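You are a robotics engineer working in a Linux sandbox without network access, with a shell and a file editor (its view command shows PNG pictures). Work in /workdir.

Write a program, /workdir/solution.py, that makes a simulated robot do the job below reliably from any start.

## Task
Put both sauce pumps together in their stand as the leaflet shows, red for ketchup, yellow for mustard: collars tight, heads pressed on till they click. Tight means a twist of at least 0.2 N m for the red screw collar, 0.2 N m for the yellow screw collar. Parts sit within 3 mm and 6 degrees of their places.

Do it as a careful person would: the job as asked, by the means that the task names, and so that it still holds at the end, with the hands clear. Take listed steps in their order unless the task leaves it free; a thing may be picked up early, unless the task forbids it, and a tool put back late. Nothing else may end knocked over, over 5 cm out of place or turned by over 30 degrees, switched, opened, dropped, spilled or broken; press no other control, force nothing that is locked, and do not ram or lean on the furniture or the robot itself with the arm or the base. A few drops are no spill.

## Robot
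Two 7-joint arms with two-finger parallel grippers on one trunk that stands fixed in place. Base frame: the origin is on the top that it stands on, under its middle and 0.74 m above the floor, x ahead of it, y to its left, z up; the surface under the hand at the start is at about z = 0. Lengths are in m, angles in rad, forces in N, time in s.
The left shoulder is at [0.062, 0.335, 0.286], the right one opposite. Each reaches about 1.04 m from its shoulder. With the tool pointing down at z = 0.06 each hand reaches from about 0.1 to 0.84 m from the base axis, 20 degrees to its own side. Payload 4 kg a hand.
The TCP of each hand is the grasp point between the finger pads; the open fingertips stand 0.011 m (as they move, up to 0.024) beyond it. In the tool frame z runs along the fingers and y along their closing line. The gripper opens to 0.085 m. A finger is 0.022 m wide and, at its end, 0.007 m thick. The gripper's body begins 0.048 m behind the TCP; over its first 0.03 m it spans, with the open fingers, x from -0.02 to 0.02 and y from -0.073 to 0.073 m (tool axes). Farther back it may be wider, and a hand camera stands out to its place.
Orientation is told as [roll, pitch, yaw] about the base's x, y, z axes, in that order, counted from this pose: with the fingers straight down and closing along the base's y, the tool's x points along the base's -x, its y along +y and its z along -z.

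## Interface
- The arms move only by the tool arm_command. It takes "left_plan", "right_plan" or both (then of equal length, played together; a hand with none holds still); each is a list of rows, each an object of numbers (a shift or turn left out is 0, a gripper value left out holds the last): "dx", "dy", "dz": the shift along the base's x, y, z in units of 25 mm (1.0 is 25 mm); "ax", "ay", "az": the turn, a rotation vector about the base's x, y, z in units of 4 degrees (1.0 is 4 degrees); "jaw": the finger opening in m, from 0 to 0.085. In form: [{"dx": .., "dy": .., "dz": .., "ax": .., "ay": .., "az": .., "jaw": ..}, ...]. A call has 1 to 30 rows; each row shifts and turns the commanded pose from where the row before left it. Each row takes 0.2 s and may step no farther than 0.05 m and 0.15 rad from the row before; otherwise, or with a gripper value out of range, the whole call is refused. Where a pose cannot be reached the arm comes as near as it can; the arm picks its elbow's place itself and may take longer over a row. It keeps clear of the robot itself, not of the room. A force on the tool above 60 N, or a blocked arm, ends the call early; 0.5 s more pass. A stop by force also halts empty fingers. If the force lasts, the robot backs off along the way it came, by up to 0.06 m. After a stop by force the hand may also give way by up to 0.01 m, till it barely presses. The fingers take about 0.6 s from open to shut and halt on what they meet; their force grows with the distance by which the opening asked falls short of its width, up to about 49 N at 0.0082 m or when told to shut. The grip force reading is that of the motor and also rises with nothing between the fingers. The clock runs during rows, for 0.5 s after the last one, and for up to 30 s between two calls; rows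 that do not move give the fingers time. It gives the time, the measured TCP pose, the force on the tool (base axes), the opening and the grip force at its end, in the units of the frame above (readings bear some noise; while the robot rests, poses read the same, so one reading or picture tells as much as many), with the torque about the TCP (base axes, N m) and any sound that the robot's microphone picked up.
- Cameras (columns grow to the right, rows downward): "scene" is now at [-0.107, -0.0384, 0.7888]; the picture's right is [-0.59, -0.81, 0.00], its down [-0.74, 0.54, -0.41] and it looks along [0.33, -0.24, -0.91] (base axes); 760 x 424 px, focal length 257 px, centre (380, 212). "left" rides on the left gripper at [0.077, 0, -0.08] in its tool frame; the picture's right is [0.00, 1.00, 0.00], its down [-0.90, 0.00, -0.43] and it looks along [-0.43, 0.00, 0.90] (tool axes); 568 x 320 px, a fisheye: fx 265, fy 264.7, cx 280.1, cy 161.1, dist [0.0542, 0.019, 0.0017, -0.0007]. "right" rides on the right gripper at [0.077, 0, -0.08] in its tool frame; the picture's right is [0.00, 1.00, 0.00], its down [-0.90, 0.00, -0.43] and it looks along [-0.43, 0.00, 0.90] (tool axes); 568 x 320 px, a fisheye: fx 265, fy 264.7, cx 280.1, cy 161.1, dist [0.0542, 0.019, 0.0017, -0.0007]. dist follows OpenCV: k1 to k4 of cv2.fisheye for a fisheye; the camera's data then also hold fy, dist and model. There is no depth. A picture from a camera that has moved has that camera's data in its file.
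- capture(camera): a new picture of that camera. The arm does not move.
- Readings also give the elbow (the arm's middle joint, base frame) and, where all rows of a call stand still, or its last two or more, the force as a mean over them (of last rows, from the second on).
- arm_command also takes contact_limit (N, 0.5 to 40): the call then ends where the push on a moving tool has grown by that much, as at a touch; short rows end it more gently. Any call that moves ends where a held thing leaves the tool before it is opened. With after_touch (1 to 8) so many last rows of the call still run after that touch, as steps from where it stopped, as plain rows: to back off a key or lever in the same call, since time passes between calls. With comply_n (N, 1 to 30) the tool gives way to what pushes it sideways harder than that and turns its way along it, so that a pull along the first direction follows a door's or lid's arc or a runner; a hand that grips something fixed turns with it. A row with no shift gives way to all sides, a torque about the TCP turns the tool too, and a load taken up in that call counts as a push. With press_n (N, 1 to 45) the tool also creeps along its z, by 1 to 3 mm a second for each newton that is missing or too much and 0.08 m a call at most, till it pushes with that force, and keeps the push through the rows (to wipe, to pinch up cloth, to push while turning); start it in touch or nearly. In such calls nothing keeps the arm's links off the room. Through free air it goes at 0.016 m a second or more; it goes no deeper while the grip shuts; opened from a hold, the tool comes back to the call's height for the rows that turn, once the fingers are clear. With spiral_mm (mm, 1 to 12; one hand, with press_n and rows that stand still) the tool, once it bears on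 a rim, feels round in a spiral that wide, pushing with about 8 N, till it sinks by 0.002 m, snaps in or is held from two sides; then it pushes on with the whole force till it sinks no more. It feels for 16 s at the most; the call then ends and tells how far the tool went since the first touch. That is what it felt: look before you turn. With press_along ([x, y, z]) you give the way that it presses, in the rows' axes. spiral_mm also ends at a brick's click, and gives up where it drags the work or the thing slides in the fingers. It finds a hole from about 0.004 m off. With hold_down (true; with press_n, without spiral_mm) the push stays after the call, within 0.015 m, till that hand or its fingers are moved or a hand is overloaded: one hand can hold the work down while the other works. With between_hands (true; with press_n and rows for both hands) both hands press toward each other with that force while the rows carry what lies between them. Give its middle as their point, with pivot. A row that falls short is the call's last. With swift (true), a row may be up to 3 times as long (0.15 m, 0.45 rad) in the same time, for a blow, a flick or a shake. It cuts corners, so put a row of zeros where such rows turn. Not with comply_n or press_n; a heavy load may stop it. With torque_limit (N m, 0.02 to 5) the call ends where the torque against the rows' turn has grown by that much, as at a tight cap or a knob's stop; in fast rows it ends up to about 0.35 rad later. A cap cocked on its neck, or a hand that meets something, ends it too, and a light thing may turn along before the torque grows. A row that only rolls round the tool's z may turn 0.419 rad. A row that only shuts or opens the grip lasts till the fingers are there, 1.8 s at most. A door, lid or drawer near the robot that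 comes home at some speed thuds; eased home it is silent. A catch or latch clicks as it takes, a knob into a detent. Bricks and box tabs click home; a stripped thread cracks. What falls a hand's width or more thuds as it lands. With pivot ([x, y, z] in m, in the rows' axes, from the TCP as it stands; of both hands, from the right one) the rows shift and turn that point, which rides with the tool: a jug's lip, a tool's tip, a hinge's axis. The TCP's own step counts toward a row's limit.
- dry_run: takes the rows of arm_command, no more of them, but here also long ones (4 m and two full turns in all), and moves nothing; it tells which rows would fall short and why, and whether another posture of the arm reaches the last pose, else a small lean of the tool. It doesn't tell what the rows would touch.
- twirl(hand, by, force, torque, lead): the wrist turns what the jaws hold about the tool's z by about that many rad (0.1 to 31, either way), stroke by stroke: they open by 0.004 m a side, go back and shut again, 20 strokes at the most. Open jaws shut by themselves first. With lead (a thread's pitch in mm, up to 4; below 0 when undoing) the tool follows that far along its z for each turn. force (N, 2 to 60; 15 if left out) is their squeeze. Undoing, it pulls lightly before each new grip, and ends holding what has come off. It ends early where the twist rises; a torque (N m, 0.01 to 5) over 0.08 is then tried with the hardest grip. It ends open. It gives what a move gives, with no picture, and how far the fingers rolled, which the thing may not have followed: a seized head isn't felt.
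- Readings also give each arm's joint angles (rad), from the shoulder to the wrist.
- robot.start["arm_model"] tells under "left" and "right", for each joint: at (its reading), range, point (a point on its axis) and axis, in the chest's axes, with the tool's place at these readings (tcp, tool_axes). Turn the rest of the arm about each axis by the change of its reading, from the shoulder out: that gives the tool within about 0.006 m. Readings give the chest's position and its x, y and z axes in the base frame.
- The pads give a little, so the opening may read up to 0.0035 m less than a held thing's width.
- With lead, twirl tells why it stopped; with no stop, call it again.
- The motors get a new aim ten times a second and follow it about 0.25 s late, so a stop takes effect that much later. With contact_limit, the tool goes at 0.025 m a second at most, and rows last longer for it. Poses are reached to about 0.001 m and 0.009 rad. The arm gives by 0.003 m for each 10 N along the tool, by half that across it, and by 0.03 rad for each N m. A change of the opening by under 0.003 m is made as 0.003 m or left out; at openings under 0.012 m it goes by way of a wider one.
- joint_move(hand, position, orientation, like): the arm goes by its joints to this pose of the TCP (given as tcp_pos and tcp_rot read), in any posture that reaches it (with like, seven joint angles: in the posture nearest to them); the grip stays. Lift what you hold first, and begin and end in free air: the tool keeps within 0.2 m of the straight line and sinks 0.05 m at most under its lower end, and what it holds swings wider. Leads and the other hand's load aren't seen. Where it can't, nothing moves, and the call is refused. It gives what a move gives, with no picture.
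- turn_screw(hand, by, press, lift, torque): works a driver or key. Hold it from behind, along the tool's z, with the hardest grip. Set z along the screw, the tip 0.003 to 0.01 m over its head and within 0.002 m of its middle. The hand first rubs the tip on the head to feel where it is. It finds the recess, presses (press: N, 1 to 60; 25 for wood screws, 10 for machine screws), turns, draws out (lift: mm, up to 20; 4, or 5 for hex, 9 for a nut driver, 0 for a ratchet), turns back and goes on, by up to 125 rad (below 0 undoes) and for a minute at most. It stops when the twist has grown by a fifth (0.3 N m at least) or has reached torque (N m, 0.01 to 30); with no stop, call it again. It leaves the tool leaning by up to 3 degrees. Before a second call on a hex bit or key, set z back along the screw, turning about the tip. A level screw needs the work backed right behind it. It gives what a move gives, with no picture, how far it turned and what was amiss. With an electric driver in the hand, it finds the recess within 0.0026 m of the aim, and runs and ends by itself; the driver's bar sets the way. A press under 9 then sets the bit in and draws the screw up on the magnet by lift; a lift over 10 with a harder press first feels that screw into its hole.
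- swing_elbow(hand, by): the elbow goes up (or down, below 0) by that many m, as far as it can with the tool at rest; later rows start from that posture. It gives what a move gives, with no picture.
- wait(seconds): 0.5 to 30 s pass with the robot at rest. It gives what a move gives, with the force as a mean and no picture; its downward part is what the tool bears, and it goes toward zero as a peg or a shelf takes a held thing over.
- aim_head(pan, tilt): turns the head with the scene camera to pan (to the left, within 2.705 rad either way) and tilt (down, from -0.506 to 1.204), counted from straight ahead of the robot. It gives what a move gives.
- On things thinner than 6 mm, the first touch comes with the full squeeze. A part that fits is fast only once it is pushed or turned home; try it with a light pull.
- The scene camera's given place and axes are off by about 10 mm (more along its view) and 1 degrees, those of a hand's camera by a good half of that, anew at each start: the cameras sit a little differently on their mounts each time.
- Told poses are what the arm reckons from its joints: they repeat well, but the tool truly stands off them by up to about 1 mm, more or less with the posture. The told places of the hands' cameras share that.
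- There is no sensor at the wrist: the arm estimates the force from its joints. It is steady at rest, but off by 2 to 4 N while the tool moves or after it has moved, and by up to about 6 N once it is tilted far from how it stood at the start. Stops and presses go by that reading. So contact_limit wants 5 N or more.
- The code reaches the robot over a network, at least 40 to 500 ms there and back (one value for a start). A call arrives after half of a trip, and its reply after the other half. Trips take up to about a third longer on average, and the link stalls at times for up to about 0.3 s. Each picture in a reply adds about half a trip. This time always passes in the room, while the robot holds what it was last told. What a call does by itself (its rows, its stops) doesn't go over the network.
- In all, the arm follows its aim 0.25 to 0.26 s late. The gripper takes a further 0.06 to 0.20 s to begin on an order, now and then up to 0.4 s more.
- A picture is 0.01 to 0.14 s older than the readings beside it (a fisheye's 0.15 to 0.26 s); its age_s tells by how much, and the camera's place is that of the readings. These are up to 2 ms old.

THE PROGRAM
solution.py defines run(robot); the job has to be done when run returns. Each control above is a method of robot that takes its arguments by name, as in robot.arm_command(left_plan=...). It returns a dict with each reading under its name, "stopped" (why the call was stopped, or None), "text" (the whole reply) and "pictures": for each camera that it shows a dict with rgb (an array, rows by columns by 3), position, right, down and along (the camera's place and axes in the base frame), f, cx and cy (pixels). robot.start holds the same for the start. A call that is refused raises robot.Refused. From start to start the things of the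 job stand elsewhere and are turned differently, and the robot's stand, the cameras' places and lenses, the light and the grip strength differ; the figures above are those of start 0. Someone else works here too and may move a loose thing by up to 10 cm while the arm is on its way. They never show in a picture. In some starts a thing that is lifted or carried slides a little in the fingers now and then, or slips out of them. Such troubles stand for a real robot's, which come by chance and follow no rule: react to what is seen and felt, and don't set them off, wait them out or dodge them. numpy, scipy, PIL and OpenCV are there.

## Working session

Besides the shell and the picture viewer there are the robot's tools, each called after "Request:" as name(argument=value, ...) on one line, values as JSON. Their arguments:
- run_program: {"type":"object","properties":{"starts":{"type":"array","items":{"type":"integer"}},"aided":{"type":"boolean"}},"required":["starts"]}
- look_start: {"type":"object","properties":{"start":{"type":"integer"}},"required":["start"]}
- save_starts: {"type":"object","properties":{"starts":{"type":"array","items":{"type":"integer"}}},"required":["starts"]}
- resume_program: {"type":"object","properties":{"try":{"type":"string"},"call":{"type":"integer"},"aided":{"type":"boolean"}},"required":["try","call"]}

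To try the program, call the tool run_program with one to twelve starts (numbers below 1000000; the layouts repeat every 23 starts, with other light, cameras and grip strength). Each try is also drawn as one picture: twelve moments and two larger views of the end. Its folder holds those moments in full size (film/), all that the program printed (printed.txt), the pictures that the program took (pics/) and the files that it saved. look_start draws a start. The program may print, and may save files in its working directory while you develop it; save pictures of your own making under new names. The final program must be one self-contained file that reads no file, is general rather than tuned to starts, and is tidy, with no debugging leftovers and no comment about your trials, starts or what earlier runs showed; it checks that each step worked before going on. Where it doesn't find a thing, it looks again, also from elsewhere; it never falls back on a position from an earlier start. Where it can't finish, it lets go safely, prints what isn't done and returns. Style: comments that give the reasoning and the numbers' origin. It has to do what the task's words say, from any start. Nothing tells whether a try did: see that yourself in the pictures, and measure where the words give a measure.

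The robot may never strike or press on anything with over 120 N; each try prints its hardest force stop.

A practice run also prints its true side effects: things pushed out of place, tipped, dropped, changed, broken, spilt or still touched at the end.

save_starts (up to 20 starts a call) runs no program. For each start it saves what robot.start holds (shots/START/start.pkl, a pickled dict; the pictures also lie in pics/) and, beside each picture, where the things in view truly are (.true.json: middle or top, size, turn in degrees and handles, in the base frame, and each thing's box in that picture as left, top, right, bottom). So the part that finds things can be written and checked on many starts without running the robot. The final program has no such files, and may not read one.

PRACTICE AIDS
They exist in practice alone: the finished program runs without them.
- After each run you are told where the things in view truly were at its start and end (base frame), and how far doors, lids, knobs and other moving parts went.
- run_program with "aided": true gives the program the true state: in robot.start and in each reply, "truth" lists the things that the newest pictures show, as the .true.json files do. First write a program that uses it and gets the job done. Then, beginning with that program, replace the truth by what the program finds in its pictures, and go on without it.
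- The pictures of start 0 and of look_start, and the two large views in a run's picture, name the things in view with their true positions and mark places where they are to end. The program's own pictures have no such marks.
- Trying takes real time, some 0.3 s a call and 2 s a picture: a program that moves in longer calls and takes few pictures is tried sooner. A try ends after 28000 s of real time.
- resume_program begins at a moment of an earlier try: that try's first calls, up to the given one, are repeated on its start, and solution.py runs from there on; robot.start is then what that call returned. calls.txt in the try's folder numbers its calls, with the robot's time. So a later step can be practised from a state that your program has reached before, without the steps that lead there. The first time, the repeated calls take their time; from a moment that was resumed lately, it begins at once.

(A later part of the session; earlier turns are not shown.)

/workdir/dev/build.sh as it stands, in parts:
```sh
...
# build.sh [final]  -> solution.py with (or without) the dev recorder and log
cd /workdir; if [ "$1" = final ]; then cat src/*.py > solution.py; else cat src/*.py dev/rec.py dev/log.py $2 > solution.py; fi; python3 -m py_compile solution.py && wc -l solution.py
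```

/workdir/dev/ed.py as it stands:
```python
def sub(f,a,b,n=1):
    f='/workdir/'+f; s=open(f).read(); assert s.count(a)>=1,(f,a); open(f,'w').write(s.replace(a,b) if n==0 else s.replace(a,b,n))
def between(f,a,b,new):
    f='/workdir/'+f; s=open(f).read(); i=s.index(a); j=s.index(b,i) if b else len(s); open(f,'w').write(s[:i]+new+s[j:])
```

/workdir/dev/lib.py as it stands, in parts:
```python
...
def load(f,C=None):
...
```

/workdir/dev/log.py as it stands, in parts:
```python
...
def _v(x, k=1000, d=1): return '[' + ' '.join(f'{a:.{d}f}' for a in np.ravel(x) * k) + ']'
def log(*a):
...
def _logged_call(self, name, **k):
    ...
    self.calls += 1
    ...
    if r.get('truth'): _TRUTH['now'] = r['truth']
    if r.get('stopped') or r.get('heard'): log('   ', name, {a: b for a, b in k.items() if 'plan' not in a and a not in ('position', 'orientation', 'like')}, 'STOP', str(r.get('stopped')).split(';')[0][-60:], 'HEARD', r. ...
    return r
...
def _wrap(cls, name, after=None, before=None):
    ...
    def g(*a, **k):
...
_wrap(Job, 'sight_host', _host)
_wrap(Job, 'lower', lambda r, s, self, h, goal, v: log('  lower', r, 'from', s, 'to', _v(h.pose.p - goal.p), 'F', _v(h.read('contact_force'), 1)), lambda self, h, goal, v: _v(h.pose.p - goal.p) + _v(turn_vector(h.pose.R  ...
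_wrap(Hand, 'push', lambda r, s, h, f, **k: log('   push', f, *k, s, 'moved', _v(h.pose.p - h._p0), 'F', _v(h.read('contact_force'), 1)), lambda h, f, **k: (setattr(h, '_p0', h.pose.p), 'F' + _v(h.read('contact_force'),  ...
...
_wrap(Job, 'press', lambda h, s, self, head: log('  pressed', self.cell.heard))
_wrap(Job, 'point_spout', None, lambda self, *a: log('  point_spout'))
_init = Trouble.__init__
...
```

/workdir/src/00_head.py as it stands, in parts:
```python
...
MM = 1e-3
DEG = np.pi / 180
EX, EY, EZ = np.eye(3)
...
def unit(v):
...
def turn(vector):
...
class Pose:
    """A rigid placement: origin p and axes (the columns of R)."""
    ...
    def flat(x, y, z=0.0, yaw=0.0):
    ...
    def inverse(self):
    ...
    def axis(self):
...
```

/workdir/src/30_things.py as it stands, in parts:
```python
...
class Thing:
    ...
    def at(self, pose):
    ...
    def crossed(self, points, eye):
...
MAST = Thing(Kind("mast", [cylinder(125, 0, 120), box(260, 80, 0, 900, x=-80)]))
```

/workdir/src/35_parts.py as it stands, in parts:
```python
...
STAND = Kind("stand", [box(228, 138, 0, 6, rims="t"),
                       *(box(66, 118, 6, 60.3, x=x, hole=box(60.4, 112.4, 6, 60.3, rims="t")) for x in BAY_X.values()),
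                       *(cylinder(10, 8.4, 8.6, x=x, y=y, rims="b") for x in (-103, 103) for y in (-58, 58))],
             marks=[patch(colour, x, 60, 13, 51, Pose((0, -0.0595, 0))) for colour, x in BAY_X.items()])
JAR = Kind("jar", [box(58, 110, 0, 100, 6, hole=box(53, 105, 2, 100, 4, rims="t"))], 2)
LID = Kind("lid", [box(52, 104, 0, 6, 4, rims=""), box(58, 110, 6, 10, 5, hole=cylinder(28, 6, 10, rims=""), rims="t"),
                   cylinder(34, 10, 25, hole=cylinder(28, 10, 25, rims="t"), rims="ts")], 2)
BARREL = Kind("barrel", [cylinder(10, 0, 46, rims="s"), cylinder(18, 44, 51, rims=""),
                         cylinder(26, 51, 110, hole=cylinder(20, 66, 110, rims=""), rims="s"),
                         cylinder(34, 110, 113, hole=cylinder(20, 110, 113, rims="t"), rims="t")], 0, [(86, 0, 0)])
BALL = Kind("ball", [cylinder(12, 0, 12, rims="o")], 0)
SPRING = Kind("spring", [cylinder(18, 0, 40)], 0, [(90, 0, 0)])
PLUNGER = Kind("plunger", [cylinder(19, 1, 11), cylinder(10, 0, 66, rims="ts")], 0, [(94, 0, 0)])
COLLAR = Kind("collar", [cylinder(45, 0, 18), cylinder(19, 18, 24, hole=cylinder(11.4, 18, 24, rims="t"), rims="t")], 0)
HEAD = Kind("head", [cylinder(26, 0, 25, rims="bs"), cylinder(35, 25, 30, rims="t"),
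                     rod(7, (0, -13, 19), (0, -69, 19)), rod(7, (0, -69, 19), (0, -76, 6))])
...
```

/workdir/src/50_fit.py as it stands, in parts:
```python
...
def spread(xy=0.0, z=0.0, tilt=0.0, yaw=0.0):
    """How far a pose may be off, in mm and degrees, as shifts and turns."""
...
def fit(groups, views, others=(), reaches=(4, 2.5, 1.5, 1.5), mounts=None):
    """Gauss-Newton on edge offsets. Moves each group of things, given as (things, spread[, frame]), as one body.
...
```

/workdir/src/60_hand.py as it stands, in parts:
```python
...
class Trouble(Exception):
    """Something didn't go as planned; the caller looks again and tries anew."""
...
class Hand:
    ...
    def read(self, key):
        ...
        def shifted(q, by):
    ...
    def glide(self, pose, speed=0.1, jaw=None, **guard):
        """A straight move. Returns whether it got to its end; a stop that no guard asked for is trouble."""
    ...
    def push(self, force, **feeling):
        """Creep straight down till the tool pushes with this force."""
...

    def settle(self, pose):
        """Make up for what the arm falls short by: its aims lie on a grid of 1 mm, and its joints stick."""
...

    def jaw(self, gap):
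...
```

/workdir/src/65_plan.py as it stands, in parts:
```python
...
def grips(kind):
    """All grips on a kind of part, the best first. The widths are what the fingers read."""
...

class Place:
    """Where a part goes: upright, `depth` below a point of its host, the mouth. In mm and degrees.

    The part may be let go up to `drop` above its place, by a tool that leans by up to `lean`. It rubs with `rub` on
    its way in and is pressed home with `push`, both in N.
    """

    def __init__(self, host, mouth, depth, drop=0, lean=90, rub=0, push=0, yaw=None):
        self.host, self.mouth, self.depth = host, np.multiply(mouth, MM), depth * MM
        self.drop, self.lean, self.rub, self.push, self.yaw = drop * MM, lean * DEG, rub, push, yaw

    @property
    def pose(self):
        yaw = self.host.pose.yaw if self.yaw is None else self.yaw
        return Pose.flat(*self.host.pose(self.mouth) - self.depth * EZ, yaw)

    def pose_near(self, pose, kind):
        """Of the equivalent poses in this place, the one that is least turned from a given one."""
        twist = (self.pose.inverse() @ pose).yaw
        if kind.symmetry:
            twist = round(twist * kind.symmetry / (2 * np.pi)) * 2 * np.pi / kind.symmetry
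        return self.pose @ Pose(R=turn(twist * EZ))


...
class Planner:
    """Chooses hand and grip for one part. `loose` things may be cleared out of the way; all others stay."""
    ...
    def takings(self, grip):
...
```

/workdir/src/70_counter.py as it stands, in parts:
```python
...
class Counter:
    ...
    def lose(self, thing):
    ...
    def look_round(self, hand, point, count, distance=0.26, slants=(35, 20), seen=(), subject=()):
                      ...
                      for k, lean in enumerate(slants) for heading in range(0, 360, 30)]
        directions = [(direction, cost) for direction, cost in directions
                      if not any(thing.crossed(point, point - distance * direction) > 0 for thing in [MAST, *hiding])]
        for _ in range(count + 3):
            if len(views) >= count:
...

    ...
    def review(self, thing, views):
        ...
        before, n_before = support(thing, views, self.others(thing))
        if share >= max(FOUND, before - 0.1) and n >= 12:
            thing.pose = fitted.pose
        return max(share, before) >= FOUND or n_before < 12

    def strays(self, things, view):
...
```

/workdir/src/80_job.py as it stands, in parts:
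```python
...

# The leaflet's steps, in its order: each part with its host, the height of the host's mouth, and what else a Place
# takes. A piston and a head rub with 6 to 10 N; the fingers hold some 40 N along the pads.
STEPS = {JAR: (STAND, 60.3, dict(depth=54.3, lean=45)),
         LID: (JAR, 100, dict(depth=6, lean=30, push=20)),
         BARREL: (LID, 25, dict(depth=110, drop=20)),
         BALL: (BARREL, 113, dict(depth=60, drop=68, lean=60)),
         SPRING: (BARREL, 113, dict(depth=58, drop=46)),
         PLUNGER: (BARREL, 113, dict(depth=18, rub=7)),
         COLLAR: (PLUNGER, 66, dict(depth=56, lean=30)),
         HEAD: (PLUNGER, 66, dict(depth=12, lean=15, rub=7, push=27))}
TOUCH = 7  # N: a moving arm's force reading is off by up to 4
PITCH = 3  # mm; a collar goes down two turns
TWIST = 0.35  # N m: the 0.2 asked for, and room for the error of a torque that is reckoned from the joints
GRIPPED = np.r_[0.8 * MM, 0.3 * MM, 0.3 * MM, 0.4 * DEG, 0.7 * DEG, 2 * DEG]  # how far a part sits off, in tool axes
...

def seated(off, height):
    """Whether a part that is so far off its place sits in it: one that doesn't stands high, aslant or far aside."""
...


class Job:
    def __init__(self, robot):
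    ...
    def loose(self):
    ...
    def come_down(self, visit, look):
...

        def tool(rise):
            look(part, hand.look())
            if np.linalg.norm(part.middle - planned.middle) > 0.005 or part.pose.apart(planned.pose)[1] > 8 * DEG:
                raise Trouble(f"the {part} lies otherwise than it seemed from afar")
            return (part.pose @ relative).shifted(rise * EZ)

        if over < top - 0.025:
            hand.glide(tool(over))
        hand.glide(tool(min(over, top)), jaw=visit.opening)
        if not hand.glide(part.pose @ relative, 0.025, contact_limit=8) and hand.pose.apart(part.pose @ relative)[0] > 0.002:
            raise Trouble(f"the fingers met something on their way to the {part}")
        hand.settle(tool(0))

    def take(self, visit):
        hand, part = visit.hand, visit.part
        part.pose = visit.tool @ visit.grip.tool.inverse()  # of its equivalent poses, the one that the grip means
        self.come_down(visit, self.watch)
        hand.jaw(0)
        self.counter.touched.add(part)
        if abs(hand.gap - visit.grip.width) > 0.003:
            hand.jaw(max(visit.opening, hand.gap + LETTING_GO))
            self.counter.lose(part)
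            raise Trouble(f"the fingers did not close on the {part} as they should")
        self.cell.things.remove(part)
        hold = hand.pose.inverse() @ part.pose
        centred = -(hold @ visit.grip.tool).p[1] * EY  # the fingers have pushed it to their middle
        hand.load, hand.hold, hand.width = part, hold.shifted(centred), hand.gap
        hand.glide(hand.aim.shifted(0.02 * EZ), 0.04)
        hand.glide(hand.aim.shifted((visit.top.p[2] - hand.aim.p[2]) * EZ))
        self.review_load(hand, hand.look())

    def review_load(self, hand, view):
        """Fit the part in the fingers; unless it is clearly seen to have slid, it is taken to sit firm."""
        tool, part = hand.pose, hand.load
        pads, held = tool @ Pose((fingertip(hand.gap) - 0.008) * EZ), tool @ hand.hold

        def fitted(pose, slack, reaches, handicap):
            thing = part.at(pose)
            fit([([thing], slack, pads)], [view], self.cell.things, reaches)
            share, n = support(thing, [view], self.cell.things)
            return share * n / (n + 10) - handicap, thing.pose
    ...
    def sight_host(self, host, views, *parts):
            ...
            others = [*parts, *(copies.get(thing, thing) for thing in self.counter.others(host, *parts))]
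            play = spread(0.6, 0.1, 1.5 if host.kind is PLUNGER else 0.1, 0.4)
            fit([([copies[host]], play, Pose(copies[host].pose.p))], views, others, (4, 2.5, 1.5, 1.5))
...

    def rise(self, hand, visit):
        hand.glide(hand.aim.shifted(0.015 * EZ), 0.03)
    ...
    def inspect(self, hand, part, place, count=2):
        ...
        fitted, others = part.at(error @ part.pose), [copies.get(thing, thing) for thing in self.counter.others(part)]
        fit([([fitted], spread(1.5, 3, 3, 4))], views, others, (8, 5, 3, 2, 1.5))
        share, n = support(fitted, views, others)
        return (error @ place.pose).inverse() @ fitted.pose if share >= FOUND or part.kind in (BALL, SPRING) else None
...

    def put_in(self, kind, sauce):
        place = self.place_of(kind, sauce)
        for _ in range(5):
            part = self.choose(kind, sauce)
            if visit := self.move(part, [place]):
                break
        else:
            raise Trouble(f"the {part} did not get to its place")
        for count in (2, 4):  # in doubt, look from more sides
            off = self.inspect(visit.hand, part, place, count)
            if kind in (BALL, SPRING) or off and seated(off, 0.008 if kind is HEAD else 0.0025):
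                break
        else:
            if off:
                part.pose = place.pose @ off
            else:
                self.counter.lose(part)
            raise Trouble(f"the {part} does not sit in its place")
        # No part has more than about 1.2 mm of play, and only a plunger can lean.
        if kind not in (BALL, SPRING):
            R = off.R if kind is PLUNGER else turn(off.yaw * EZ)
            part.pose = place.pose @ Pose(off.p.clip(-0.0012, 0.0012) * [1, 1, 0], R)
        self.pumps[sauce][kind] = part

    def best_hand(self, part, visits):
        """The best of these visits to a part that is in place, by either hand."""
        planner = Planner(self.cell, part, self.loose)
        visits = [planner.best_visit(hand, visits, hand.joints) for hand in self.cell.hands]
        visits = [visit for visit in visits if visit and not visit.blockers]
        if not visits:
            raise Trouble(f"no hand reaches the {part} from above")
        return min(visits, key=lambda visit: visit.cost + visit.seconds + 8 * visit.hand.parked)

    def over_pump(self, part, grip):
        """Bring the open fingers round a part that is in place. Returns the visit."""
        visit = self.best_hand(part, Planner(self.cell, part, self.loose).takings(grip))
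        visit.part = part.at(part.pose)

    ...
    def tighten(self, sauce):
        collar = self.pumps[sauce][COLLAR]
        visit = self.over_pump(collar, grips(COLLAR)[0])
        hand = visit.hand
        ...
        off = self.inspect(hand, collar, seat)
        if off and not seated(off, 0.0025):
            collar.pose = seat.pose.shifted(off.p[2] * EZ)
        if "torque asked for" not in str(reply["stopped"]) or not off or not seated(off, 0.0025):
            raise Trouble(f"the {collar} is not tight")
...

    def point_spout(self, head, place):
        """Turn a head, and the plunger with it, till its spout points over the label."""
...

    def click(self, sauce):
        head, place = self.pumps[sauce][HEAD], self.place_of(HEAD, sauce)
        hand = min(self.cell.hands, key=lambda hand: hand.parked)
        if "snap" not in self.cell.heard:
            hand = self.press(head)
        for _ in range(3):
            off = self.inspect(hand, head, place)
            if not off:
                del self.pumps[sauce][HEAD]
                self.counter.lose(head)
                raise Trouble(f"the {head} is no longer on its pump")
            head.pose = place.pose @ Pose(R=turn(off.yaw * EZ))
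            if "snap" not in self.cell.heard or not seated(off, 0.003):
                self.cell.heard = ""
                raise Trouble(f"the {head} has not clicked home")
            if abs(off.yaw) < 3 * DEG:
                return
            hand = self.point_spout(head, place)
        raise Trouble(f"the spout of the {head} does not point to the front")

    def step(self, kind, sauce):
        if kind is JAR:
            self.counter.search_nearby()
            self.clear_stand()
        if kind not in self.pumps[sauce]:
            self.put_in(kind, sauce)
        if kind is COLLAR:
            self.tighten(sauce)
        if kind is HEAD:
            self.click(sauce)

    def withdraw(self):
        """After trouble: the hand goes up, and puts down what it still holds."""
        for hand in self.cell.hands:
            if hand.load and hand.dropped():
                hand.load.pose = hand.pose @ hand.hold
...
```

```bash
cd /workdir && for s in 76 80 86; do echo "--- $s"; awk '/===== red plunger/{p=1} p' runs/017_start$s/log.txt | grep -E "=====|push|lower|STOP|inspect|host|TROUBLE|press|spout" | cut -d' ' -f4- | cut -c1-170 | sed 's/STOP hand): the force on the tool changed by as much as was asked/STOP/' | head -48; done | head -120
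```

```text
--- 76
===== red plunger cpu 82
  host barrel 0.81/51 moved [0.8 2.0 -0.1] 0.3 err[0.1 1.5 0.4] tilt 0.1/0
  host barrel 0.81/40 moved [0.8 2.2 0.0] 0.2 err[0.1 1.7 0.5] tilt 0.1/0
   push 17 spiral_mm F[-0.7 -3.6 7.2] M[0.31 -0.23 0.15] moved [2.8 1.7 -3.3] F [-10.2 -4.9 10.3]
  lower True from [-0.0 0.0 23.3][-0.2 0.0 0.3] M[0.18 -0.07 -0.04] to [3.4 1.6 -0.6] F [-10.2 -4.9 10.3]
  inspect red plunger [-2.2 -0.1 -1.1][-1.8 -0.5 59.8] err[-0.5 -0.7 -0.1] tilt 1.8/2
===== yellow plunger cpu 87
  host barrel 0.95/42 moved [0.1 0.3 -0.6] 0.4 err[0.5 1.6 -0.1] tilt 0.2/0
  host barrel 0.94/40 moved [0.2 -0.2 -0.5] 0.5 err[0.6 1.0 -0.0] tilt 0.2/0
    arm_command {'contact_limit': 14} STOP HEARD None [-2.1 -1.2 1.4]
    arm_command {'press_n': 17, 'press_along': [0, 0, -1], 'spiral_mm': 4} STOP ht hand): it sank and bears again, or is held from two sides HEARD None [-1.0 0.3 1.2]
   push 17 spiral_mm F[-2.1 -1.2 1.4] M[0.10 -0.30 0.04] moved [3.5 -1.4 -16.2] F [-1.0 0.3 1.2]
  lower True from [-0.0 0.0 22.6][-0.1 -0.3 0.0] M[0.32 -0.26 0.02] to [3.4 -1.3 -0.5] F [-1.0 0.3 1.2]
  inspect yellow plunger [0.4 1.5 -0.1][-2.5 1.4 -19.4] err[-1.0 0.9 0.8] tilt 2.8/1
===== red collar cpu 90
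  host red plunger 0.64/20 moved [0.7 1.1 -1.0] 0.5 err[-0.2 -0.3 -0.0] tilt 2.2/2
  host red plunger 0.00/0 moved [0.4 1.2 -1.2] 0.5 err[-0.7 -0.1 -0.2] tilt 1.9/2
    arm_command {'contact_limit': 7} STOP HEARD None [-1.4 -1.2 1.0]
   push 10 spiral_mm F[-1.4 -1.2 1.0] M[0.10 -0.21 0.03] moved [-5.2 -5.0 -3.9] F [6.0 1.5 7.7]
  lower True from [0.2 -0.1 60.6][-0.1 -0.1 -0.0] M[0.17 -0.23 -0.04] to [-5.6 -4.9 0.2] F [6.0 1.5 7.7]
  inspect red collar [1.8 -3.1 -1.4][1.8 -1.0 -17.2] err[2.3 1.0 -0.5] tilt 2.1/0
  host red collar 0.45/138 moved [-1.6 -0.3 -0.6] -0.1 err[2.6 1.8 0.4] tilt 0.2/0
  host red collar 0.45/139 moved [-1.3 0.6 -0.5] 0.1 err[3.0 2.7 0.4] tilt 0.2/0
  host red collar 0.27/139 moved [-1.3 0.0 -0.5] 0.1 err[3.0 2.2 0.4] tilt 0.2/0
    twirl {'hand': 'right', 'by': 20, 'lead': 3, 'torque': 0.35} STOP the twist at the wrist rose to the torque asked for HEARD None [0.5 -2.0 -1.7]
  inspect red collar [0.2 0.8 0.2][-0.1 -0.5 0.0] err[1.1 0.8 0.2] tilt 0.5/0
===== yellow collar cpu 95
  host yellow plunger 0.63/49 moved [-0.6 -0.5 -0.6] -0.3 err[-1.5 0.1 0.3] tilt 3.7/1
  host yellow plunger 0.57/27 moved [-1.0 -0.7 -0.5] -0.0 err[-2.3 0.4 0.4] tilt 2.7/1
  lower True from [0.2 -0.0 61.0][-0.0 -0.0 0.1] M[0.14 -0.02 -0.15] to [0.0 0.8 -0.0] F [-2.3 -1.1 2.3]
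  inspect yellow collar [0.1 -1.2 -0.2][0.5 -2.6 -79.9] err[0.2 -0.6 0.6] tilt 2.5/0
  host yellow collar 0.66/146 moved [-0.1 0.2 -0.3] -0.6 err[-0.4 -0.8 0.5] tilt 0.2/0
  host yellow collar 0.70/144 moved [0.1 0.1 -0.6] -0.6 err[-0.2 -0.8 0.3] tilt 0.2/0
  host yellow collar 0.77/144 moved [-0.2 0.1 -0.5] -0.2 err[-0.5 -0.8 0.4] tilt 0.1/0
    twirl {'hand': 'right', 'by': 20, 'lead': 3, 'torque': 0.35} STOP the twist at the wrist rose to the torque asked for HEARD None [-1.6 -0.1 -0.8]
  inspect yellow collar [-0.8 0.5 -0.1][-0.5 0.1 -0.0] err[1.1 0.3 -0.1] tilt 0.5/0
===== red head cpu 99
  host red plunger 0.78/59 moved [-2.4 -0.9 0.1] -0.2 err[-0.9 0.9 1.0] tilt 1.5/1
  host red plunger 0.65/33 moved [-2.7 -0.7 -0.1] -0.1 err[-1.1 1.2 0.9] tilt 1.6/1
    arm_command {'press_n': 27, 'press_along': [0, 0, -1]} STOP None HEARD snap [-3.7 -2.4 18.1]
   push 27 F[-2.0 -3.2 11.5] M[0.22 -0.10 -0.08] moved [0.0 0.4 -5.6] F [-3.7 -2.4 18.1]
  lower True from [0.3 -0.0 17.1][-0.1 0.1 -0.0] M[0.18 -0.06 -0.20] to [1.0 0.7 -0.7] F [-3.7 -2.4 18.1]
  inspect red head [-0.2 2.7 -0.5][-2.7 0.9 -2.2] err[0.9 1.0 -0.2] tilt 2.8/3 yaw 132.8/132.0
  inspect red head [0.1 2.6 -0.6][-2.5 -0.5 -2.4] err[1.1 1.0 -0.4] tilt 2.5/3 yaw 132.6/132.0
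===== yellow head cpu 105
  host yellow plunger 0.77/55 moved [-0.8 -0.7 -0.0] -0.5 err[0.6 -0.0 0.9] tilt 1.7/1
  host yellow plunger 0.58/30 moved [-0.6 -0.5 0.0] -0.4 err[0.9 -0.1 1.0] tilt 2.0/1
    arm_command {'press_n': 17, 'press_along': [0, 0, -1], 'spiral_mm': 4} STOP ft hand): it sank and bears again, or is held from two sides HEARD None [0.2 1.6 0.7]
--- 80
===== red plunger cpu 81
  host barrel 0.84/43 moved [0.0 1.7 -0.7] -0.3 err[-0.5 -0.1 -0.2] tilt 0.1/0
  host barrel 0.81/40 moved [-0.4 2.0 -1.0] -0.3 err[-0.9 0.1 -0.5] tilt 0.1/0
   push 17 spiral_mm F[-0.5 -0.1 11.2] M[0.27 0.10 0.25] moved [-3.4 -3.9 -2.5] F [6.6 2.0 10.4]
  lower True from [-0.1 0.3 22.4][0.3 0.1 0.2] M[-0.02 0.07 0.15] to [-3.3 -3.3 2.2] F [6.6 2.0 10.4]
  inspect red plunger [-0.5 -1.5 -1.8][-0.7 2.7 80.5] err[1.0 1.9 -0.8] tilt 2.6/0
===== yellow plunger cpu 84
  host barrel 0.91/43 moved [1.3 1.8 -0.3] -0.2 err[-0.5 0.8 0.1] tilt 0.2/0
  host barrel 0.91/39 moved [1.6 1.7 -0.2] -0.2 err[-0.3 0.7 0.2] tilt 0.2/0
   push 17 spiral_mm F[-1.0 -1.5 14.3] M[-0.07 0.08 -0.15] moved [0.8 3.6 -6.5] F [-4.4 -5.6 10.3]
  lower True from [-0.5 0.2 23.6][-0.0 -0.3 0.1] M[-0.07 -0.05 0.11] to [1.8 4.2 -0.6] F [-4.4 -5.6 10.3]
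  inspect yellow plunger [-3.4 2.0 -2.6][9.6 -2.1 59.9] err[-4.6 -1.0 -2.2] tilt 9.3/2
  inspect yellow plunger [-3.1 0.4 -1.0][-1.4 -2.5 60.0] err[-0.1 -0.5 -0.2] tilt 2.7/2
===== red collar cpu 88
  host red plunger 0.13/4 moved [-0.7 1.0 -0.3] -0.5 err[0.4 2.7 0.7] tilt 2.4/0
  host red plunger 0.00/0 moved [-0.2 1.2 -0.4] -0.4 err[1.1 3.0 0.5] tilt 2.5/0
    arm_command {'contact_limit': 7} STOP HEARD None [-0.5 1.1 1.9]
    arm_command {'press_n': 10, 'press_along': [0, 0, -1], 'spiral_mm': 4} STOP ht hand): it sank and bears again, or is held from two sides HEARD None [0.2 -0.2 2.1]
   push 10 spiral_mm F[-0.5 1.1 1.9] M[-0.02 -0.22 0.04] moved [-1.7 0.3 -41.7] F [0.2 -0.2 2.1]
  lower True from [-0.0 0.6 61.0][0.2 -0.2 0.2] M[0.30 -0.10 0.11] to [-0.9 -0.8 -0.5] F [0.2 -0.2 2.1]
  inspect red collar [-0.1 -0.4 -1.1][0.2 0.1 -101.1] err[0.4 -0.9 -0.2] tilt 0.2/0
  host red collar 0.64/140 moved [-0.3 0.7 -0.2] -0.6 err[0.1 -0.3 0.7] tilt 0.1/0
  host red collar 0.55/144 moved [-0.1 1.0 -0.4] -0.4 err[0.3 0.1 0.5] tilt 0.2/0
  host red collar 0.60/143 moved [-0.1 0.7 -0.3] -0.4 err[0.3 -0.2 0.6] tilt 0.2/0
    twirl {'hand': 'right', 'by': 20, 'lead': 3, 'torque': 0.35} STOP the twist at the wrist rose to the torque asked for HEARD None [0.6 1.1 2.8]
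  inspect red collar [0.6 1.8 -0.2][0.3 0.3 0.0] err[0.5 -0.7 -0.2] tilt 0.4/0
===== yellow collar cpu 95
  host yellow plunger 0.64/52 moved [-0.0 1.0 -0.4] -0.4 err[-0.8 -0.3 0.3] tilt 4.2/2
  host yellow plunger 0.59/30 moved [0.1 0.9 -0.5] -0.4 err[-1.0 -0.9 0.3] tilt 3.1/2
    arm_command {'contact_limit': 7} STOP HEARD None [0.2 0.0 4.8]
    arm_command {'press_n': 10, 'press_along': [0, 0, -1], 'spiral_mm': 4} STOP ht hand): it sank and bears again, or is held from two sides HEARD None [-0.2 1.2 3.2]
   push 10 spiral_mm F[0.2 0.0 4.8] M[0.06 0.00 0.13] moved [-1.1 -2.4 -6.8] F [-0.2 1.2 3.2]
  lower True from [0.1 -0.0 60.8][0.1 0.1 0.1] M[-0.04 -0.07 -0.13] to [-1.1 -2.6 -0.6] F [-0.2 1.2 3.2]
  inspect yellow collar [1.1 -0.3 -0.8][0.3 1.0 -120.2] err[-0.2 0.0 0.0] tilt 0.9/0
  host yellow collar 0.70/145 moved [-0.6 -0.0 -0.8] -0.1 err[-0.8 0.1 -0.0] tilt 0.1/0
  host yellow collar 0.69/146 moved [-0.7 -0.1 -0.8] 0.2 err[-0.8 0.0 -0.0] tilt 0.1/0
  host yellow collar 0.76/146 moved [-0.5 -0.3 -0.6] 0.0 err[-0.6 -0.1 0.2] tilt 0.0/0
    twirl {'hand': 'right', 'by': 20, 'lead': 3, 'torque': 0.35} STOP the twist at the wrist rose to the torque asked for HEARD None [0.8 0.4 1.3]
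  inspect yellow collar [0.2 -1.4 0.2][-0.2 0.3 -0.0] err[0.3 0.1 0.1] tilt 0.3/0
===== red head cpu 99
  host red plunger 0.63/54 moved [-1.0 0.7 -0.1] -0.0 err[-0.8 0.9 0.8] tilt 1.9/0
  host red plunger 0.73/32 moved [-0.9 0.3 0.0] -0.3 err[-0.2 0.6 1.0] tilt 2.1/0
   push 17 spiral_mm F[-0.5 0.3 15.8] M[-0.19 0.00 0.03] moved [0.3 -2.7 -6.2] F [1.3 3.1 6.9]
    arm_command {'press_n': 27, 'press_along': [0, 0, -1]} STOP None HEARD snap [-1.4 2.3 21.6]
   push 27 F[1.3 3.1 6.9] M[0.06 -0.07 -0.03] moved [0.4 0.1 -3.5] F [-1.4 2.3 21.6]
  lower True from [-0.3 0.4 17.2][0.0 0.1 0.1] M[-0.02 -0.13 0.09] to [1.4 -2.0 -1.6] F [-1.4 2.3 21.6]
  inspect red head [0.9 -1.9 -1.4][0.0 0.6 1.0] err[0.5 -0.6 -0.6] tilt 0.6/0 yaw 136.0/135.0
  inspect red head [1.6 -2.1 -1.0][0.3 -0.5 0.9] err[0.5 -0.2 -0.2] tilt 0.6/0 yaw 135.9/135.0
--- 86
===== red plunger cpu 89
  host barrel 0.94/40 moved [0.9 0.9 -0.4] 0.5 err[-0.6 1.1 0.1] tilt 0.1/0
  host barrel 0.89/41 moved [0.8 0.9 -0.3] 0.5 err[-0.8 1.1 0.1] tilt 0.1/0
   push 17 spiral_mm F[-0.8 -0.2 8.2] M[0.03 0.08 -0.11] moved [2.4 -2.7 -3.8] F [2.0 4.1 7.6]
  lower True from [0.0 -0.1 22.4][0.1 -0.1 0.1] M[-0.22 0.10 -0.28] to [2.9 -2.8 -1.2] F [2.0 4.1 7.6]
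  inspect red plunger [-0.9 1.9 -0.8][0.2 1.6 100.4] err[-1.4 1.1 0.1] tilt 1.4/1
===== yellow plunger cpu 91
  host barrel 0.94/41 moved [0.1 0.1 0.7] 0.3 err[-0.2 0.9 1.2] tilt 0.0/0
  host barrel 0.90/41 moved [0.0 0.1 0.6] 0.3 err[-0.3 0.9 1.0] tilt 0.0/0
    arm_command {'contact_limit': 14} STOP HEARD None [0.1 1.0 0.9]
    arm_command {'press_n': 17, 'press_along': [0, 0, -1], 'spiral_mm': 4} STOP ht hand): it sank and bears again, or is held from two sides HEARD None [-0.7 1.5 0.4]
   push 17 spiral_mm F[0.1 1.0 0.9] M[-0.24 -0.08 -0.03] moved [-0.1 -1.9 -16.1] F [-0.7 1.5 0.4]
  lower True from [-0.0 -0.3 23.2][0.3 0.3 -0.2] M[-0.14 -0.16 0.10] to [-0.0 -1.6 -1.3] F [-0.7 1.5 0.4]
  inspect yellow plunger [-0.7 -0.5 -2.0][-0.1 1.3 -39.8] err[-0.8 1.3 -1.1] tilt 1.3/0
===== red collar cpu 95
  host red plunger 0.26/6 moved [1.3 -0.6 0.1] 0.3 err[-0.5 0.7 1.1] tilt 1.7/1
  host red plunger 0.00/2 moved [1.3 -0.5 0.1] 0.3 err[-0.6 0.9 1.1] tilt 1.5/1
  lower True from [-0.3 0.3 61.2][0.2 0.2 -0.1] M[-0.25 -0.28 -0.19] to [0.3 0.7 -0.8] F [-0.7 3.0 2.2]
  inspect red collar [0.0 -0.2 -1.2][-1.7 -1.7 -79.6] err[-0.7 -1.1 -0.2] tilt 2.2/0
  host red collar 0.72/140 moved [1.0 1.0 -0.2] 0.3 err[0.1 -0.5 0.7] tilt 0.1/0
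  host red collar 0.64/139 moved [1.2 0.9 -0.2] 0.3 err[0.3 -0.7 0.8] tilt 0.1/0
```

```bash
cd /workdir && cat > tmp/e1.py <<'EOF'
exec(open('/workdir/dev/ed.py').read())
P='src/65_plan.py'; J='src/80_job.py'; C='src/70_counter.py'
between(P,'class Place:','    def pose_near','''class Place:
    """Where a part goes: upright, `depth` below a point of its host, the mouth. In mm and degrees.

    A part's `skirt` passes the mouth before anything can touch. The part may be let go up to `drop` above its place,
    by a tool that leans by up to `lean`. A push fit is pressed home with `push`, in N.
    """

    def __init__(self, host, mouth, depth, skirt=0, drop=0, lean=90, push=0, yaw=None):
        self.host, self.mouth, self.depth, self.skirt = host, np.multiply(mouth, MM), depth * MM, skirt * MM
        self.drop, self.lean, self.push, self.yaw = drop * MM, lean * DEG, push, yaw

    @property
    def pose(self):
        upright = Pose.flat(*self.host.pose.p, self.host.pose.yaw)
        return Pose.flat(*upright(self.mouth) - (self.depth + self.skirt) * EZ,
                         upright.yaw if self.yaw is None else self.yaw)

    @property
    def aside(self):
        """How far the mouth of a leaning host lies beside the place."""
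        return (self.host.pose(self.mouth) - self.pose.p) * [1, 1, 0]

''')
between(J,"# The leaflet's steps",'PITCH = ','''# The leaflet's steps, in its order: each part with its host, the height of the host's mouth, and what else a Place
# takes. The pushes stay well under the 40 N that the fingers hold along their pads.
STEPS = {JAR: (STAND, 60.3, dict(depth=54.3, lean=45)),
         LID: (JAR, 100, dict(depth=6, lean=30, push=20)),
         BARREL: (LID, 25, dict(depth=111, drop=20)),
         BALL: (BARREL, 113, dict(depth=60, drop=68, lean=60)),
         SPRING: (BARREL, 113, dict(depth=58, drop=46)),
         PLUNGER: (BARREL, 113, dict(depth=18, push=22)),
         COLLAR: (PLUNGER, 66, dict(depth=38, skirt=18, lean=30)),
         HEAD: (PLUNGER, 66, dict(depth=12, lean=15, push=27))}
TOUCH = 7  # N: a moving arm's force reading is off by up to 4
RUB = 16  # N: more than a piston or a head rubs with, and too little to tip it in the fingers if it bears on a rim
''')
between(J,'def seated(','class Job','''def entered(off, place):
    """Whether a part that is so far off its place has at least passed the mouth."""
    return np.hypot(*off.p[:2]) < 0.006 and off.p[2] < place.depth - 0.003 and off.tilt < 12 * DEG


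def seated(off):
    """Whether it sits in its place: one that doesn't stands high, aslant or far aside."""
    return np.hypot(*off.p[:2]) < 0.004 and off.p[2] < 0.0025 and off.tilt < 5 * DEG


''')
sub(J,'''        tool, part = hand.pose, hand.load
        pads,''','''        tool, part = hand.pose, hand.load
        if part.kind in (BALL, SPRING):  # between the pads too little of them shows
            return
        pads,''')
sub(J,'1.5 if host.kind is PLUNGER else 0.1','1 if host.kind is PLUNGER else 0.1')
between(J,'        def tool(rise):\n            return seen','    def rise(','''        def tool(rise):
            pose = seen.pose_near(visit.tool @ hand.hold, part.kind)
            return pose.shifted(rise * EZ + (rise > 0) * seen.aside) @ hand.hold.inverse()

        for attempt in range(4):
            for rise in (0.025, 0.008)[attempt > 0:]:
                hand.glide(tool(mouth + rise))
                view = hand.look()
                self.review_load(hand, view)
                seen.host = self.sight_host(place.host, [view], part.at(hand.pose @ hand.hold))
            hand.settle(tool(mouth + 0.005))
            # A part that is let fall is let go at the height where the fingers have room, however it sits in them.
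            goal = tool(0).shifted((visit.tool.p[2] - tool(0).p[2]) * EZ) if visit.drop else tool(0)
            if self.lower(hand, goal, seen, visit.drop, spiral=4 + 1.5 * attempt):
                break
        else:
            raise Trouble(f"the {part} does not go into its place")
        hand.load, part.pose = None, place.pose_near(hand.pose @ hand.hold, part.kind)
        self.cell.things.append(part)
        hand.jaw(visit.opening)
        self.rise(hand, visit)

    def lower(self, hand, goal, place, drop, spiral):
        """Down to the goal, and slowest at the mouth, since a stop acts 0.25 s late. Returns whether the part is in."""
        aim = goal.shifted(hand.aim.p - hand.pose.p - (0 if drop else MM) * EZ)
        inside = aim.shifted(max(place.depth - drop - 0.003, 0) * EZ + place.aside)
        if hand.glide(inside, 0.004, contact_limit=TOUCH) and inside.p[2] > aim.p[2]:
            hand.glide(aim, 0.01, contact_limit=TOUCH)

        def caught():
            """A loose part has to be home by now; a push fit only has to be past the mouth."""
            return hand.pose.p[2] - goal.p[2] > (place.depth - 0.0035 if place.push else 0.0025)

        if place.push and caught():
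            hand.push(RUB)
        for _ in range(2 if place.depth and hand.load.kind is not BALL else 0):  # a collar meets two rims
            height = hand.pose.p[2]
            if caught():
                hand.push(RUB if place.push else TOUCH + 3, spiral_mm=spiral)
                hand.line_up(goal.p, 0.0012)  # the spiral drags the part aside within its play
            if height - hand.pose.p[2] < 0.002:
                break
        if caught():
            return False
        if place.push:
            hand.push(place.push)
            hand.line_up(goal.p, 0.0012 if hand.load.kind is LID else 0)
        return True

''')
sub(J,'''        fit([([fitted], spread(1.5, 3, 3, 4))], views, others, (8, 5, 3, 2, 1.5))
''','''        play = spread(0.8 if part.kind is PLUNGER else 1.5, 3, 3, 4)  # a piston stays in its bore, however it leans
        fit([([fitted], play, Pose(fitted.pose.p))], views, others, (8, 5, 3, 2, 1.5))
''')
between(J,'    def put_in(','    def best_hand','''    def put_in(self, kind, sauce):
        place = self.place_of(kind, sauce)
        for _ in range(5):
            part = self.choose(kind, sauce)
            if visit := self.move(part, [place]):
                break
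        else:
            raise Trouble(f"the {part} did not get to its place")
        self.check(visit.hand, part, place)
        self.pumps[sauce][kind] = part

    def check(self, hand, part, place):
        """Make sure that a part is in its place, and note how it sits there. If it isn't, it counts as loose."""
        for count in (2, 4):  # in doubt, look from more sides
            off = self.inspect(hand, part, place, count)
            if part.kind in (BALL, SPRING):
                return
            if off and seated(off):
                break
        if off and part.kind in (PLUNGER, HEAD) and entered(off, place):  # these stay as they are left
            part.pose = place.pose @ off
        elif off and seated(off):  # no other part can lean, or has more than about 1.2 mm of play
            part.pose = place.pose @ Pose(off.p.clip(-0.0012, 0.0012) * [1, 1, 0], turn(off.yaw * EZ))
        else:
            for pump in self.pumps.values():
                if pump.get(part.kind) is part:
                    del pump[part.kind]
            if off:
                part.pose = place.pose @ off
            else:
                self.counter.lose(part)
            raise Trouble(f"the {part} does not sit in its place")

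''')
sub(J,'''        if off and not seated(off, 0.0025):
            collar.pose = seat.pose.shifted(off.p[2] * EZ)
        if "torque asked for" not in str(reply["stopped"]) or not off or not seated(off, 0.0025):''','''        if off and not seated(off):
            collar.pose = seat.pose.shifted(off.p[2] * EZ)
        if "torque asked for" not in str(reply["stopped"]) or not off or not seated(off):''')
between(J,'    def point_spout','    def step(','''    def click(self, sauce):
        head, place = self.pumps[sauce][HEAD], self.place_of(HEAD, sauce)
        if "snap" not in self.cell.heard:
            self.check(self.press(head), head, place)
        if "snap" not in self.cell.heard or head.pose.p[2] - place.pose.p[2] > 0.003:
            self.cell.heard = ""
            raise Trouble(f"the {head} has not clicked home")

    def straighten(self, part, place):
        """Bring a plunger or a head into line with its pump. It isn't lifted: that would pull the barrel out."""
        for leeway in (1, 1.2, 1.4, 1.5):  # a part is measured to about 1 mm and 1 degree
            off = place.pose_near(part.pose, part.kind).inverse() @ part.pose
            errors = np.hypot(*off(part.kind.height / 2 * EZ)[:2]), off.p[2], off.tilt, abs(off.yaw)
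            if (errors < leeway * np.array([0.002, 0.002, 3.5 * DEG, 3 * DEG])).all():
                return
            visit = self.over_pump(part, next(grip for grip in grips(part.kind) if grip.tool.axis[2] < -0.99))
            hand, seen = visit.hand, visit.part.pose
            goal = seen @ off.inverse().shifted(off.p[2] * EZ) @ seen.inverse() @ hand.aim
            hand.jaw(0)
            hand.glide(goal, 0.01, contact_limit=25)
            if off.p[2] > 0.0015:
                hand.push(place.push + 6)
                hand.line_up(goal.p)
            hand.jaw(visit.opening)
            self.rise(hand, visit)
            part.pose = place.pose_near(part.pose, part.kind)
            self.check(hand, part, place)
        raise Trouble(f"the {part} does not stay in line")

''')
sub(J,'''            self.click(sauce)
''','''            self.click(sauce)
        if kind in (PLUNGER, HEAD):
            part, place = self.pumps[sauce][kind], self.place_of(kind, sauce)
            self.straighten(part, place)
            part.pose = place.pose_near(part.pose, kind)
''')
sub('src/60_hand.py','''    def settle(self''','''    def line_up(self, point, play=0.0):
        """Sideways, till the tool is within `play` of the upright line through a point."""
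        way = (point - self.pose.p) * [1, 1, 0]
        if np.linalg.norm(way) > play + 0.0006:
            self.glide(self.aim.shifted(way - play * unit(way)), 0.01)

    def settle(self''')
sub(C,'''        if share >= max(FOUND, before - 0.1) and n >= 12:
''','''        if share >= max(FOUND, before - 0.1) and n >= 12:
            if thing.kind is SPRING:  # the ends of a coil are slanted, so one picture misplaces it by up to 3 mm
                return np.linalg.norm(fitted.middle - thing.middle) < 0.0045
''')
sub('dev/log.py',"lambda r, s, self, h, goal, v: log('  lower'","lambda r, s, self, h, goal, *a, **k: log('  lower'")
sub('dev/log.py',"lambda self, h, goal, v: _v(h.pose.p - goal.p)","lambda self, h, goal, *a, **k: _v(h.pose.p - goal.p)")
sub('dev/log.py',"_wrap(Job, 'point_spout', None, lambda self, *a: log('  point_spout'))","""_wrap(Job, 'over_pump', None, lambda self, part, g: log(' over_pump', part))
def _bore(r, s, self, hand, part, place):
    if part.kind is BARREL:
        self.counter.look_round(hand, part.pose(0.113 * EZ), 1, 0.16, (0.1, 3)); log('  bore empty')
    if part.kind in (BALL, SPRING): log('  bore', part.kind.name)
_wrap(Job, 'check', _bore)""")
sub('dev/log.py',"str(r.get('stopped')).split(';')[0][-60:]","str(r.get('stopped')).split(';')[0][-32:]")
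EOF
python3 tmp/e1.py && dev/build.sh dev && cat tmp/det.py | head -30 && cat dev/par.sh && grep -n "" tmp/list.txt | head -3 | cut -c1-600
```

```text
2238 solution.py
exec(open('dev/lib.py').read())
ST=pickle.load(open('tmp/stands.pkl','rb'))
for L in eval(sys.argv[1]):
    vs=cal_views(L); T=truth_all(L,vs)
    t0=time.time(); known=[MAST]; out=''
    for batch in ([(LEAFLET,None,1)],[(STAND,None,1),(BOARD,'blue',2),(JAR,None,2),(LID,'red',1),(LID,'yellow',1)],[(HEAD,c,1) for c in SAUCES]+[(BARREL,None,2)],[(k,c,1) for k in (COLLAR,PLUNGER) for c in SAUCES],[(SPRING,'wire',2)]):
        ch=Chart(vs,(-.1,-.8),(1.2,.8),known)
        for k,c,n in batch:
            f=identify(ch,Thing(k,None,c),known,n); known+=[t for _,t in f[:n]]
            tr=[t for t in T if t.kind is k and t.colour==c]
            out+=f' {k.name[:3]}'
            for i,(s,x) in enumerate(f[:n+1]):
                d,t=min([(np.linalg.norm((x.middle-(t.middle if t.true_tilt==0 else t.true_centre))),t) for t in tr]+[(9,None)],key=lambda a:a[0])
                ok=t is None or d>.3 and i<n and k in(BOARD,) or d<.009 and abs(x.pose.tilt/DEG-t.true_tilt)<7 and (k.symmetry==0 or abs((x.pose.yaw-t.pose.yaw+np.pi/k.symmetry)%(2*np.pi/k.symmetry)-np.pi/k.symmetry)<.1)
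                out+=f'{"/" if i==n else " "}{s*100:.0f}'+('' if ok==(i<n) else f'!({d*1000:.0f},{x.pose.tilt/DEG:.0f}v{t and t.true_tilt})')
            if len(f)<n: out+=' MISS'
    print(L,out,f'{time.time()-t0:.0f}s',flush=True)
#!/bin/bash
# usage: par.sh script  -> runs layouts split over two processes
export OMP_NUM_THREADS=1 OPENBLAS_NUM_THREADS=1
A=${2:-"range(23)"}
timeout 570 python3 $1 "list($A)[0::2]" > tmp/o1 2>&1 & timeout 570 python3 $1 "list($A)[1::2]" > tmp/o2 2>&1; wait; cat tmp/o1 tmp/o2 | sort -n -s -k1,1
1:== start 0 16 [0.4507, 0.0923, 0.3121] [0.4608, -0.3567, 0.2977] [-0.627, 1.154] [0.0001, -0.0, 0.2858]
2:   leaflet              [0.418, 0.161, 0.133] [0.42, 0.193, 0.265] -20.0 0 
3:   pump barrel          [0.529, -0.284, 0.057] [0.034, 0.034, 0.113] -83.0 0 
```

```bash
cd /workdir && cat > tmp/e2.py <<'EOF'
exec(open('/workdir/dev/ed.py').read())
P='src/65_plan.py'; J='src/80_job.py'; C='src/70_counter.py'
sub(J,'''    def over_pump(self, part, grip):
        """Bring the open fingers round a part that is in place. Returns the visit."""
        visit = self.best_hand(part, Planner(self.cell, part, self.loose).takings(grip))
''','''    def over_pump(self, part):
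        """Bring the open fingers, straight from above, round a part that is in place. Returns the visit."""
        planner, ways = Planner(self.cell, part, self.loose), grips(part.kind)
        ways = [grip for grip in ways if grip.cost < ways[0].cost + 0.5]
        visit = self.best_hand(part, [visit for grip in ways for visit in planner.takings(grip)])
''')
sub(J,'self.over_pump(collar, grips(COLLAR)[0])','self.over_pump(collar)')
sub(J,'self.over_pump(part, next(grip for grip in grips(part.kind) if grip.tool.axis[2] < -0.99))','self.over_pump(part)')
sub('dev/log.py',"lambda self, part, g: log(' over_pump'","lambda self, part: log(' over_pump'")
sub(C,'''        directions = [(direction, cost) for direction, cost in directions
                      if not any(thing.crossed(point, point - distance * direction) > 0 for thing in [MAST, *hiding])]
''','''        directions = [(direction, cost + 50 * any(thing.crossed(point, point - distance * direction) > 0
                                                  for thing in [MAST, *hiding])) for direction, cost in directions]
''')
EOF
python3 tmp/e2.py && dev/build.sh dev && python3 - <<'EOF'
exec(open('/workdir/dev/lib.py').read())
for k in (PLUNGER,COLLAR,HEAD):
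    w=grips(k); print(k.name,[(round(g.cost,1),round(g.tool.axis[2],2),round(g.tool.p[2]*1000)) for g in w if g.cost<w[0].cost+.5][:3],sum(g.cost<w[0].cost+.5 for g in w))
EOF
dev/par.sh tmp/det.py | cut -c1-200
```

```text
2240 solution.py
plunger [(0.0, np.float64(-1.0), 70)] 1
collar [(np.float64(0.5), np.float64(-1.0), 27)] 1
head [(np.float64(0.0), np.float64(-1.0), 35), (np.float64(0.0), np.float64(-1.0), 35), (np.float64(0.0), np.float64(-1.0), 35)] 14
0  lea 38!(10,0v0)/5 sta 76 boa 84 82 jar 85 73/24 lid 78 lid 77/12 hea 86 hea 87 bar 82 74/25 col 78/6 col 73/6 plu 73 plu 78/5 spr 67 54/24 29s
1  lea 68 sta 64/13 boa 84 81 jar 71 68/11 lid 72 lid 78 hea 84/20 hea 86/6 bar 69 68/40 col 75/5 col 76 plu 63 plu 73/9 spr 52 49/24 26s
2  lea 53 sta 72 boa 81 74 jar 72 70/8 lid 69 lid 72 hea 86 hea 88 bar 72 65/19 col 70 col 70 plu 62 plu 72/12 spr 39 29/12 22s
3  lea 59 sta 75 boa 85 84 jar 83 78/26 lid 77 lid 79 hea 86 hea 89 bar 81 76/30 col 80/7 col 82/7 plu 74 plu 79 spr 56 55/13 26s
4  lea 62 sta 76 boa 82 78 jar 75 73/12 lid 75 lid 78 hea 87 hea 92 bar 81 78/20 col 73 col 74/3 plu 67 plu 76/1 spr 42 39/9 23s
5  lea 45!(9,0v0) sta 70 boa 80 79 jar 73 67/6 lid 73 lid 77/8 hea 85 hea 88/8 bar 82 81/18 col 60/3 col 72 plu 64 plu 64/15 spr 42 40/16 29s
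6  lea 54 sta 72/11 boa 79 78 jar 78 70 lid 71 lid 75 hea 87 hea 84/9 bar 78 74/22 col 72 col 76 plu 62 plu 66/11 spr 52 47/20 23s
7  lea 47 sta 68 boa 78 75 jar 78 70/9 lid 72 lid 75 hea 83 hea 88 bar 71 71/18 col 63 col 66/2 plu 57 plu 72/12 spr 42 39/10 28s
8  lea 59 sta 71 boa 81 78 jar 63 46/15 lid 73 lid 74 hea 85 hea 81 bar 78 77/19 col 68 col 67 plu 62 plu 68 spr 49 43/12 25s
9  lea 47 sta 64 boa 75 75 jar 65 63/10 lid 68 lid 67 hea 80 hea 82/8 bar 76 63/25 col 68 col 68 plu 59 plu 71/15 spr 49 31/10 28s
10  lea 52 sta 66/6 boa 83 78 jar 78 75/6 lid 69 lid 79 hea 86 hea 89/8 bar 79 73/14 col 75 col 75/9 plu 53 plu 71 spr 51 41/16 33s
11  lea 44 sta 72 boa 84 75 jar 74 74/10 lid 73 lid 75 hea 82 hea 88/10 bar 78 77/19 col 71 col 70/1 plu 63 plu 71/17 spr 50 34/25 25s
12  lea 51 sta 67 boa 77 76 jar 67 61 lid 74 lid 73 hea 81 hea 85/24 bar 78 73/24 col 70 col 71/8 plu 62 plu 77/0 spr 55 49/13 22s
13  lea 42/9 sta 70 boa 78 69 jar 75 64/7 lid 65/6 lid 69/9 hea 86/19 hea 86 bar 68 54/34 col 66/5 col 67 plu 62/10 plu 68 spr 44 37/11 24s
14  lea 48 sta 67 boa 78 75 jar 83 76/11 lid 71 lid 78/9 hea 84 hea 86/9 bar 83 75/19 col 73 col 73 plu 61 plu 72/14 spr 45 45/19 29s
15  lea 54 sta 66 boa 79 78 jar 72 66/9 lid 72 lid 70 hea 85 hea 86 bar 76 70/24 col 74 col 73/4 plu 66 plu 73/12 spr 49 35/9 22s
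16  lea 43 sta 66/9 boa 80 76 jar 64 56/21 lid 71 lid 72 hea 74/38 hea 85 bar 76 75/21 col 68 col 67/6 plu 59 plu 70/12 spr 48 28/10 30s
17  lea 63 sta 76 boa 84 81 jar 82 80/11 lid 77 lid 80 hea 76 hea 89/8 bar 78 76/37 col 78 col 78/4 plu 72 plu 73/14 spr 40 35/10 23s
18  lea 51 sta 72 boa 83 78 jar 78 78 lid 75 lid 76 hea 86 hea 90/8 bar 80 77/19 col 73 col 78 plu 68 plu 77/18 spr 52 45/9 24s
19  lea 48 sta 67 boa 77 75 jar 72 64/8 lid 75 lid 70 hea 83 hea 83 bar 82 80/20 col 67 col 70/5 plu 66 plu 68/14 spr 39 38/25 23s
20  lea 54/7 sta 77 boa 75 73 jar 89 69/22 lid 72 lid 80 hea 84 hea 85/12 bar 87 79/51 col 69 col 78 plu 67 plu 77 spr 50 44/9 27s
21  lea 50 sta 68/7 boa 80 77 jar 72 64/9 lid 65 lid 73 hea 83 hea 86/9 bar 75 70/24 col 66 col 76 plu 64/15 plu 74/17 spr 50 40/31 24s
22  lea 61 sta 65 boa 78 71 jar 77 74/11 lid 70 lid 74 hea 78 hea 82 bar 75 75/23 col 69 col 71 plu 58/2 plu 75 spr 45 42/9 25s
```

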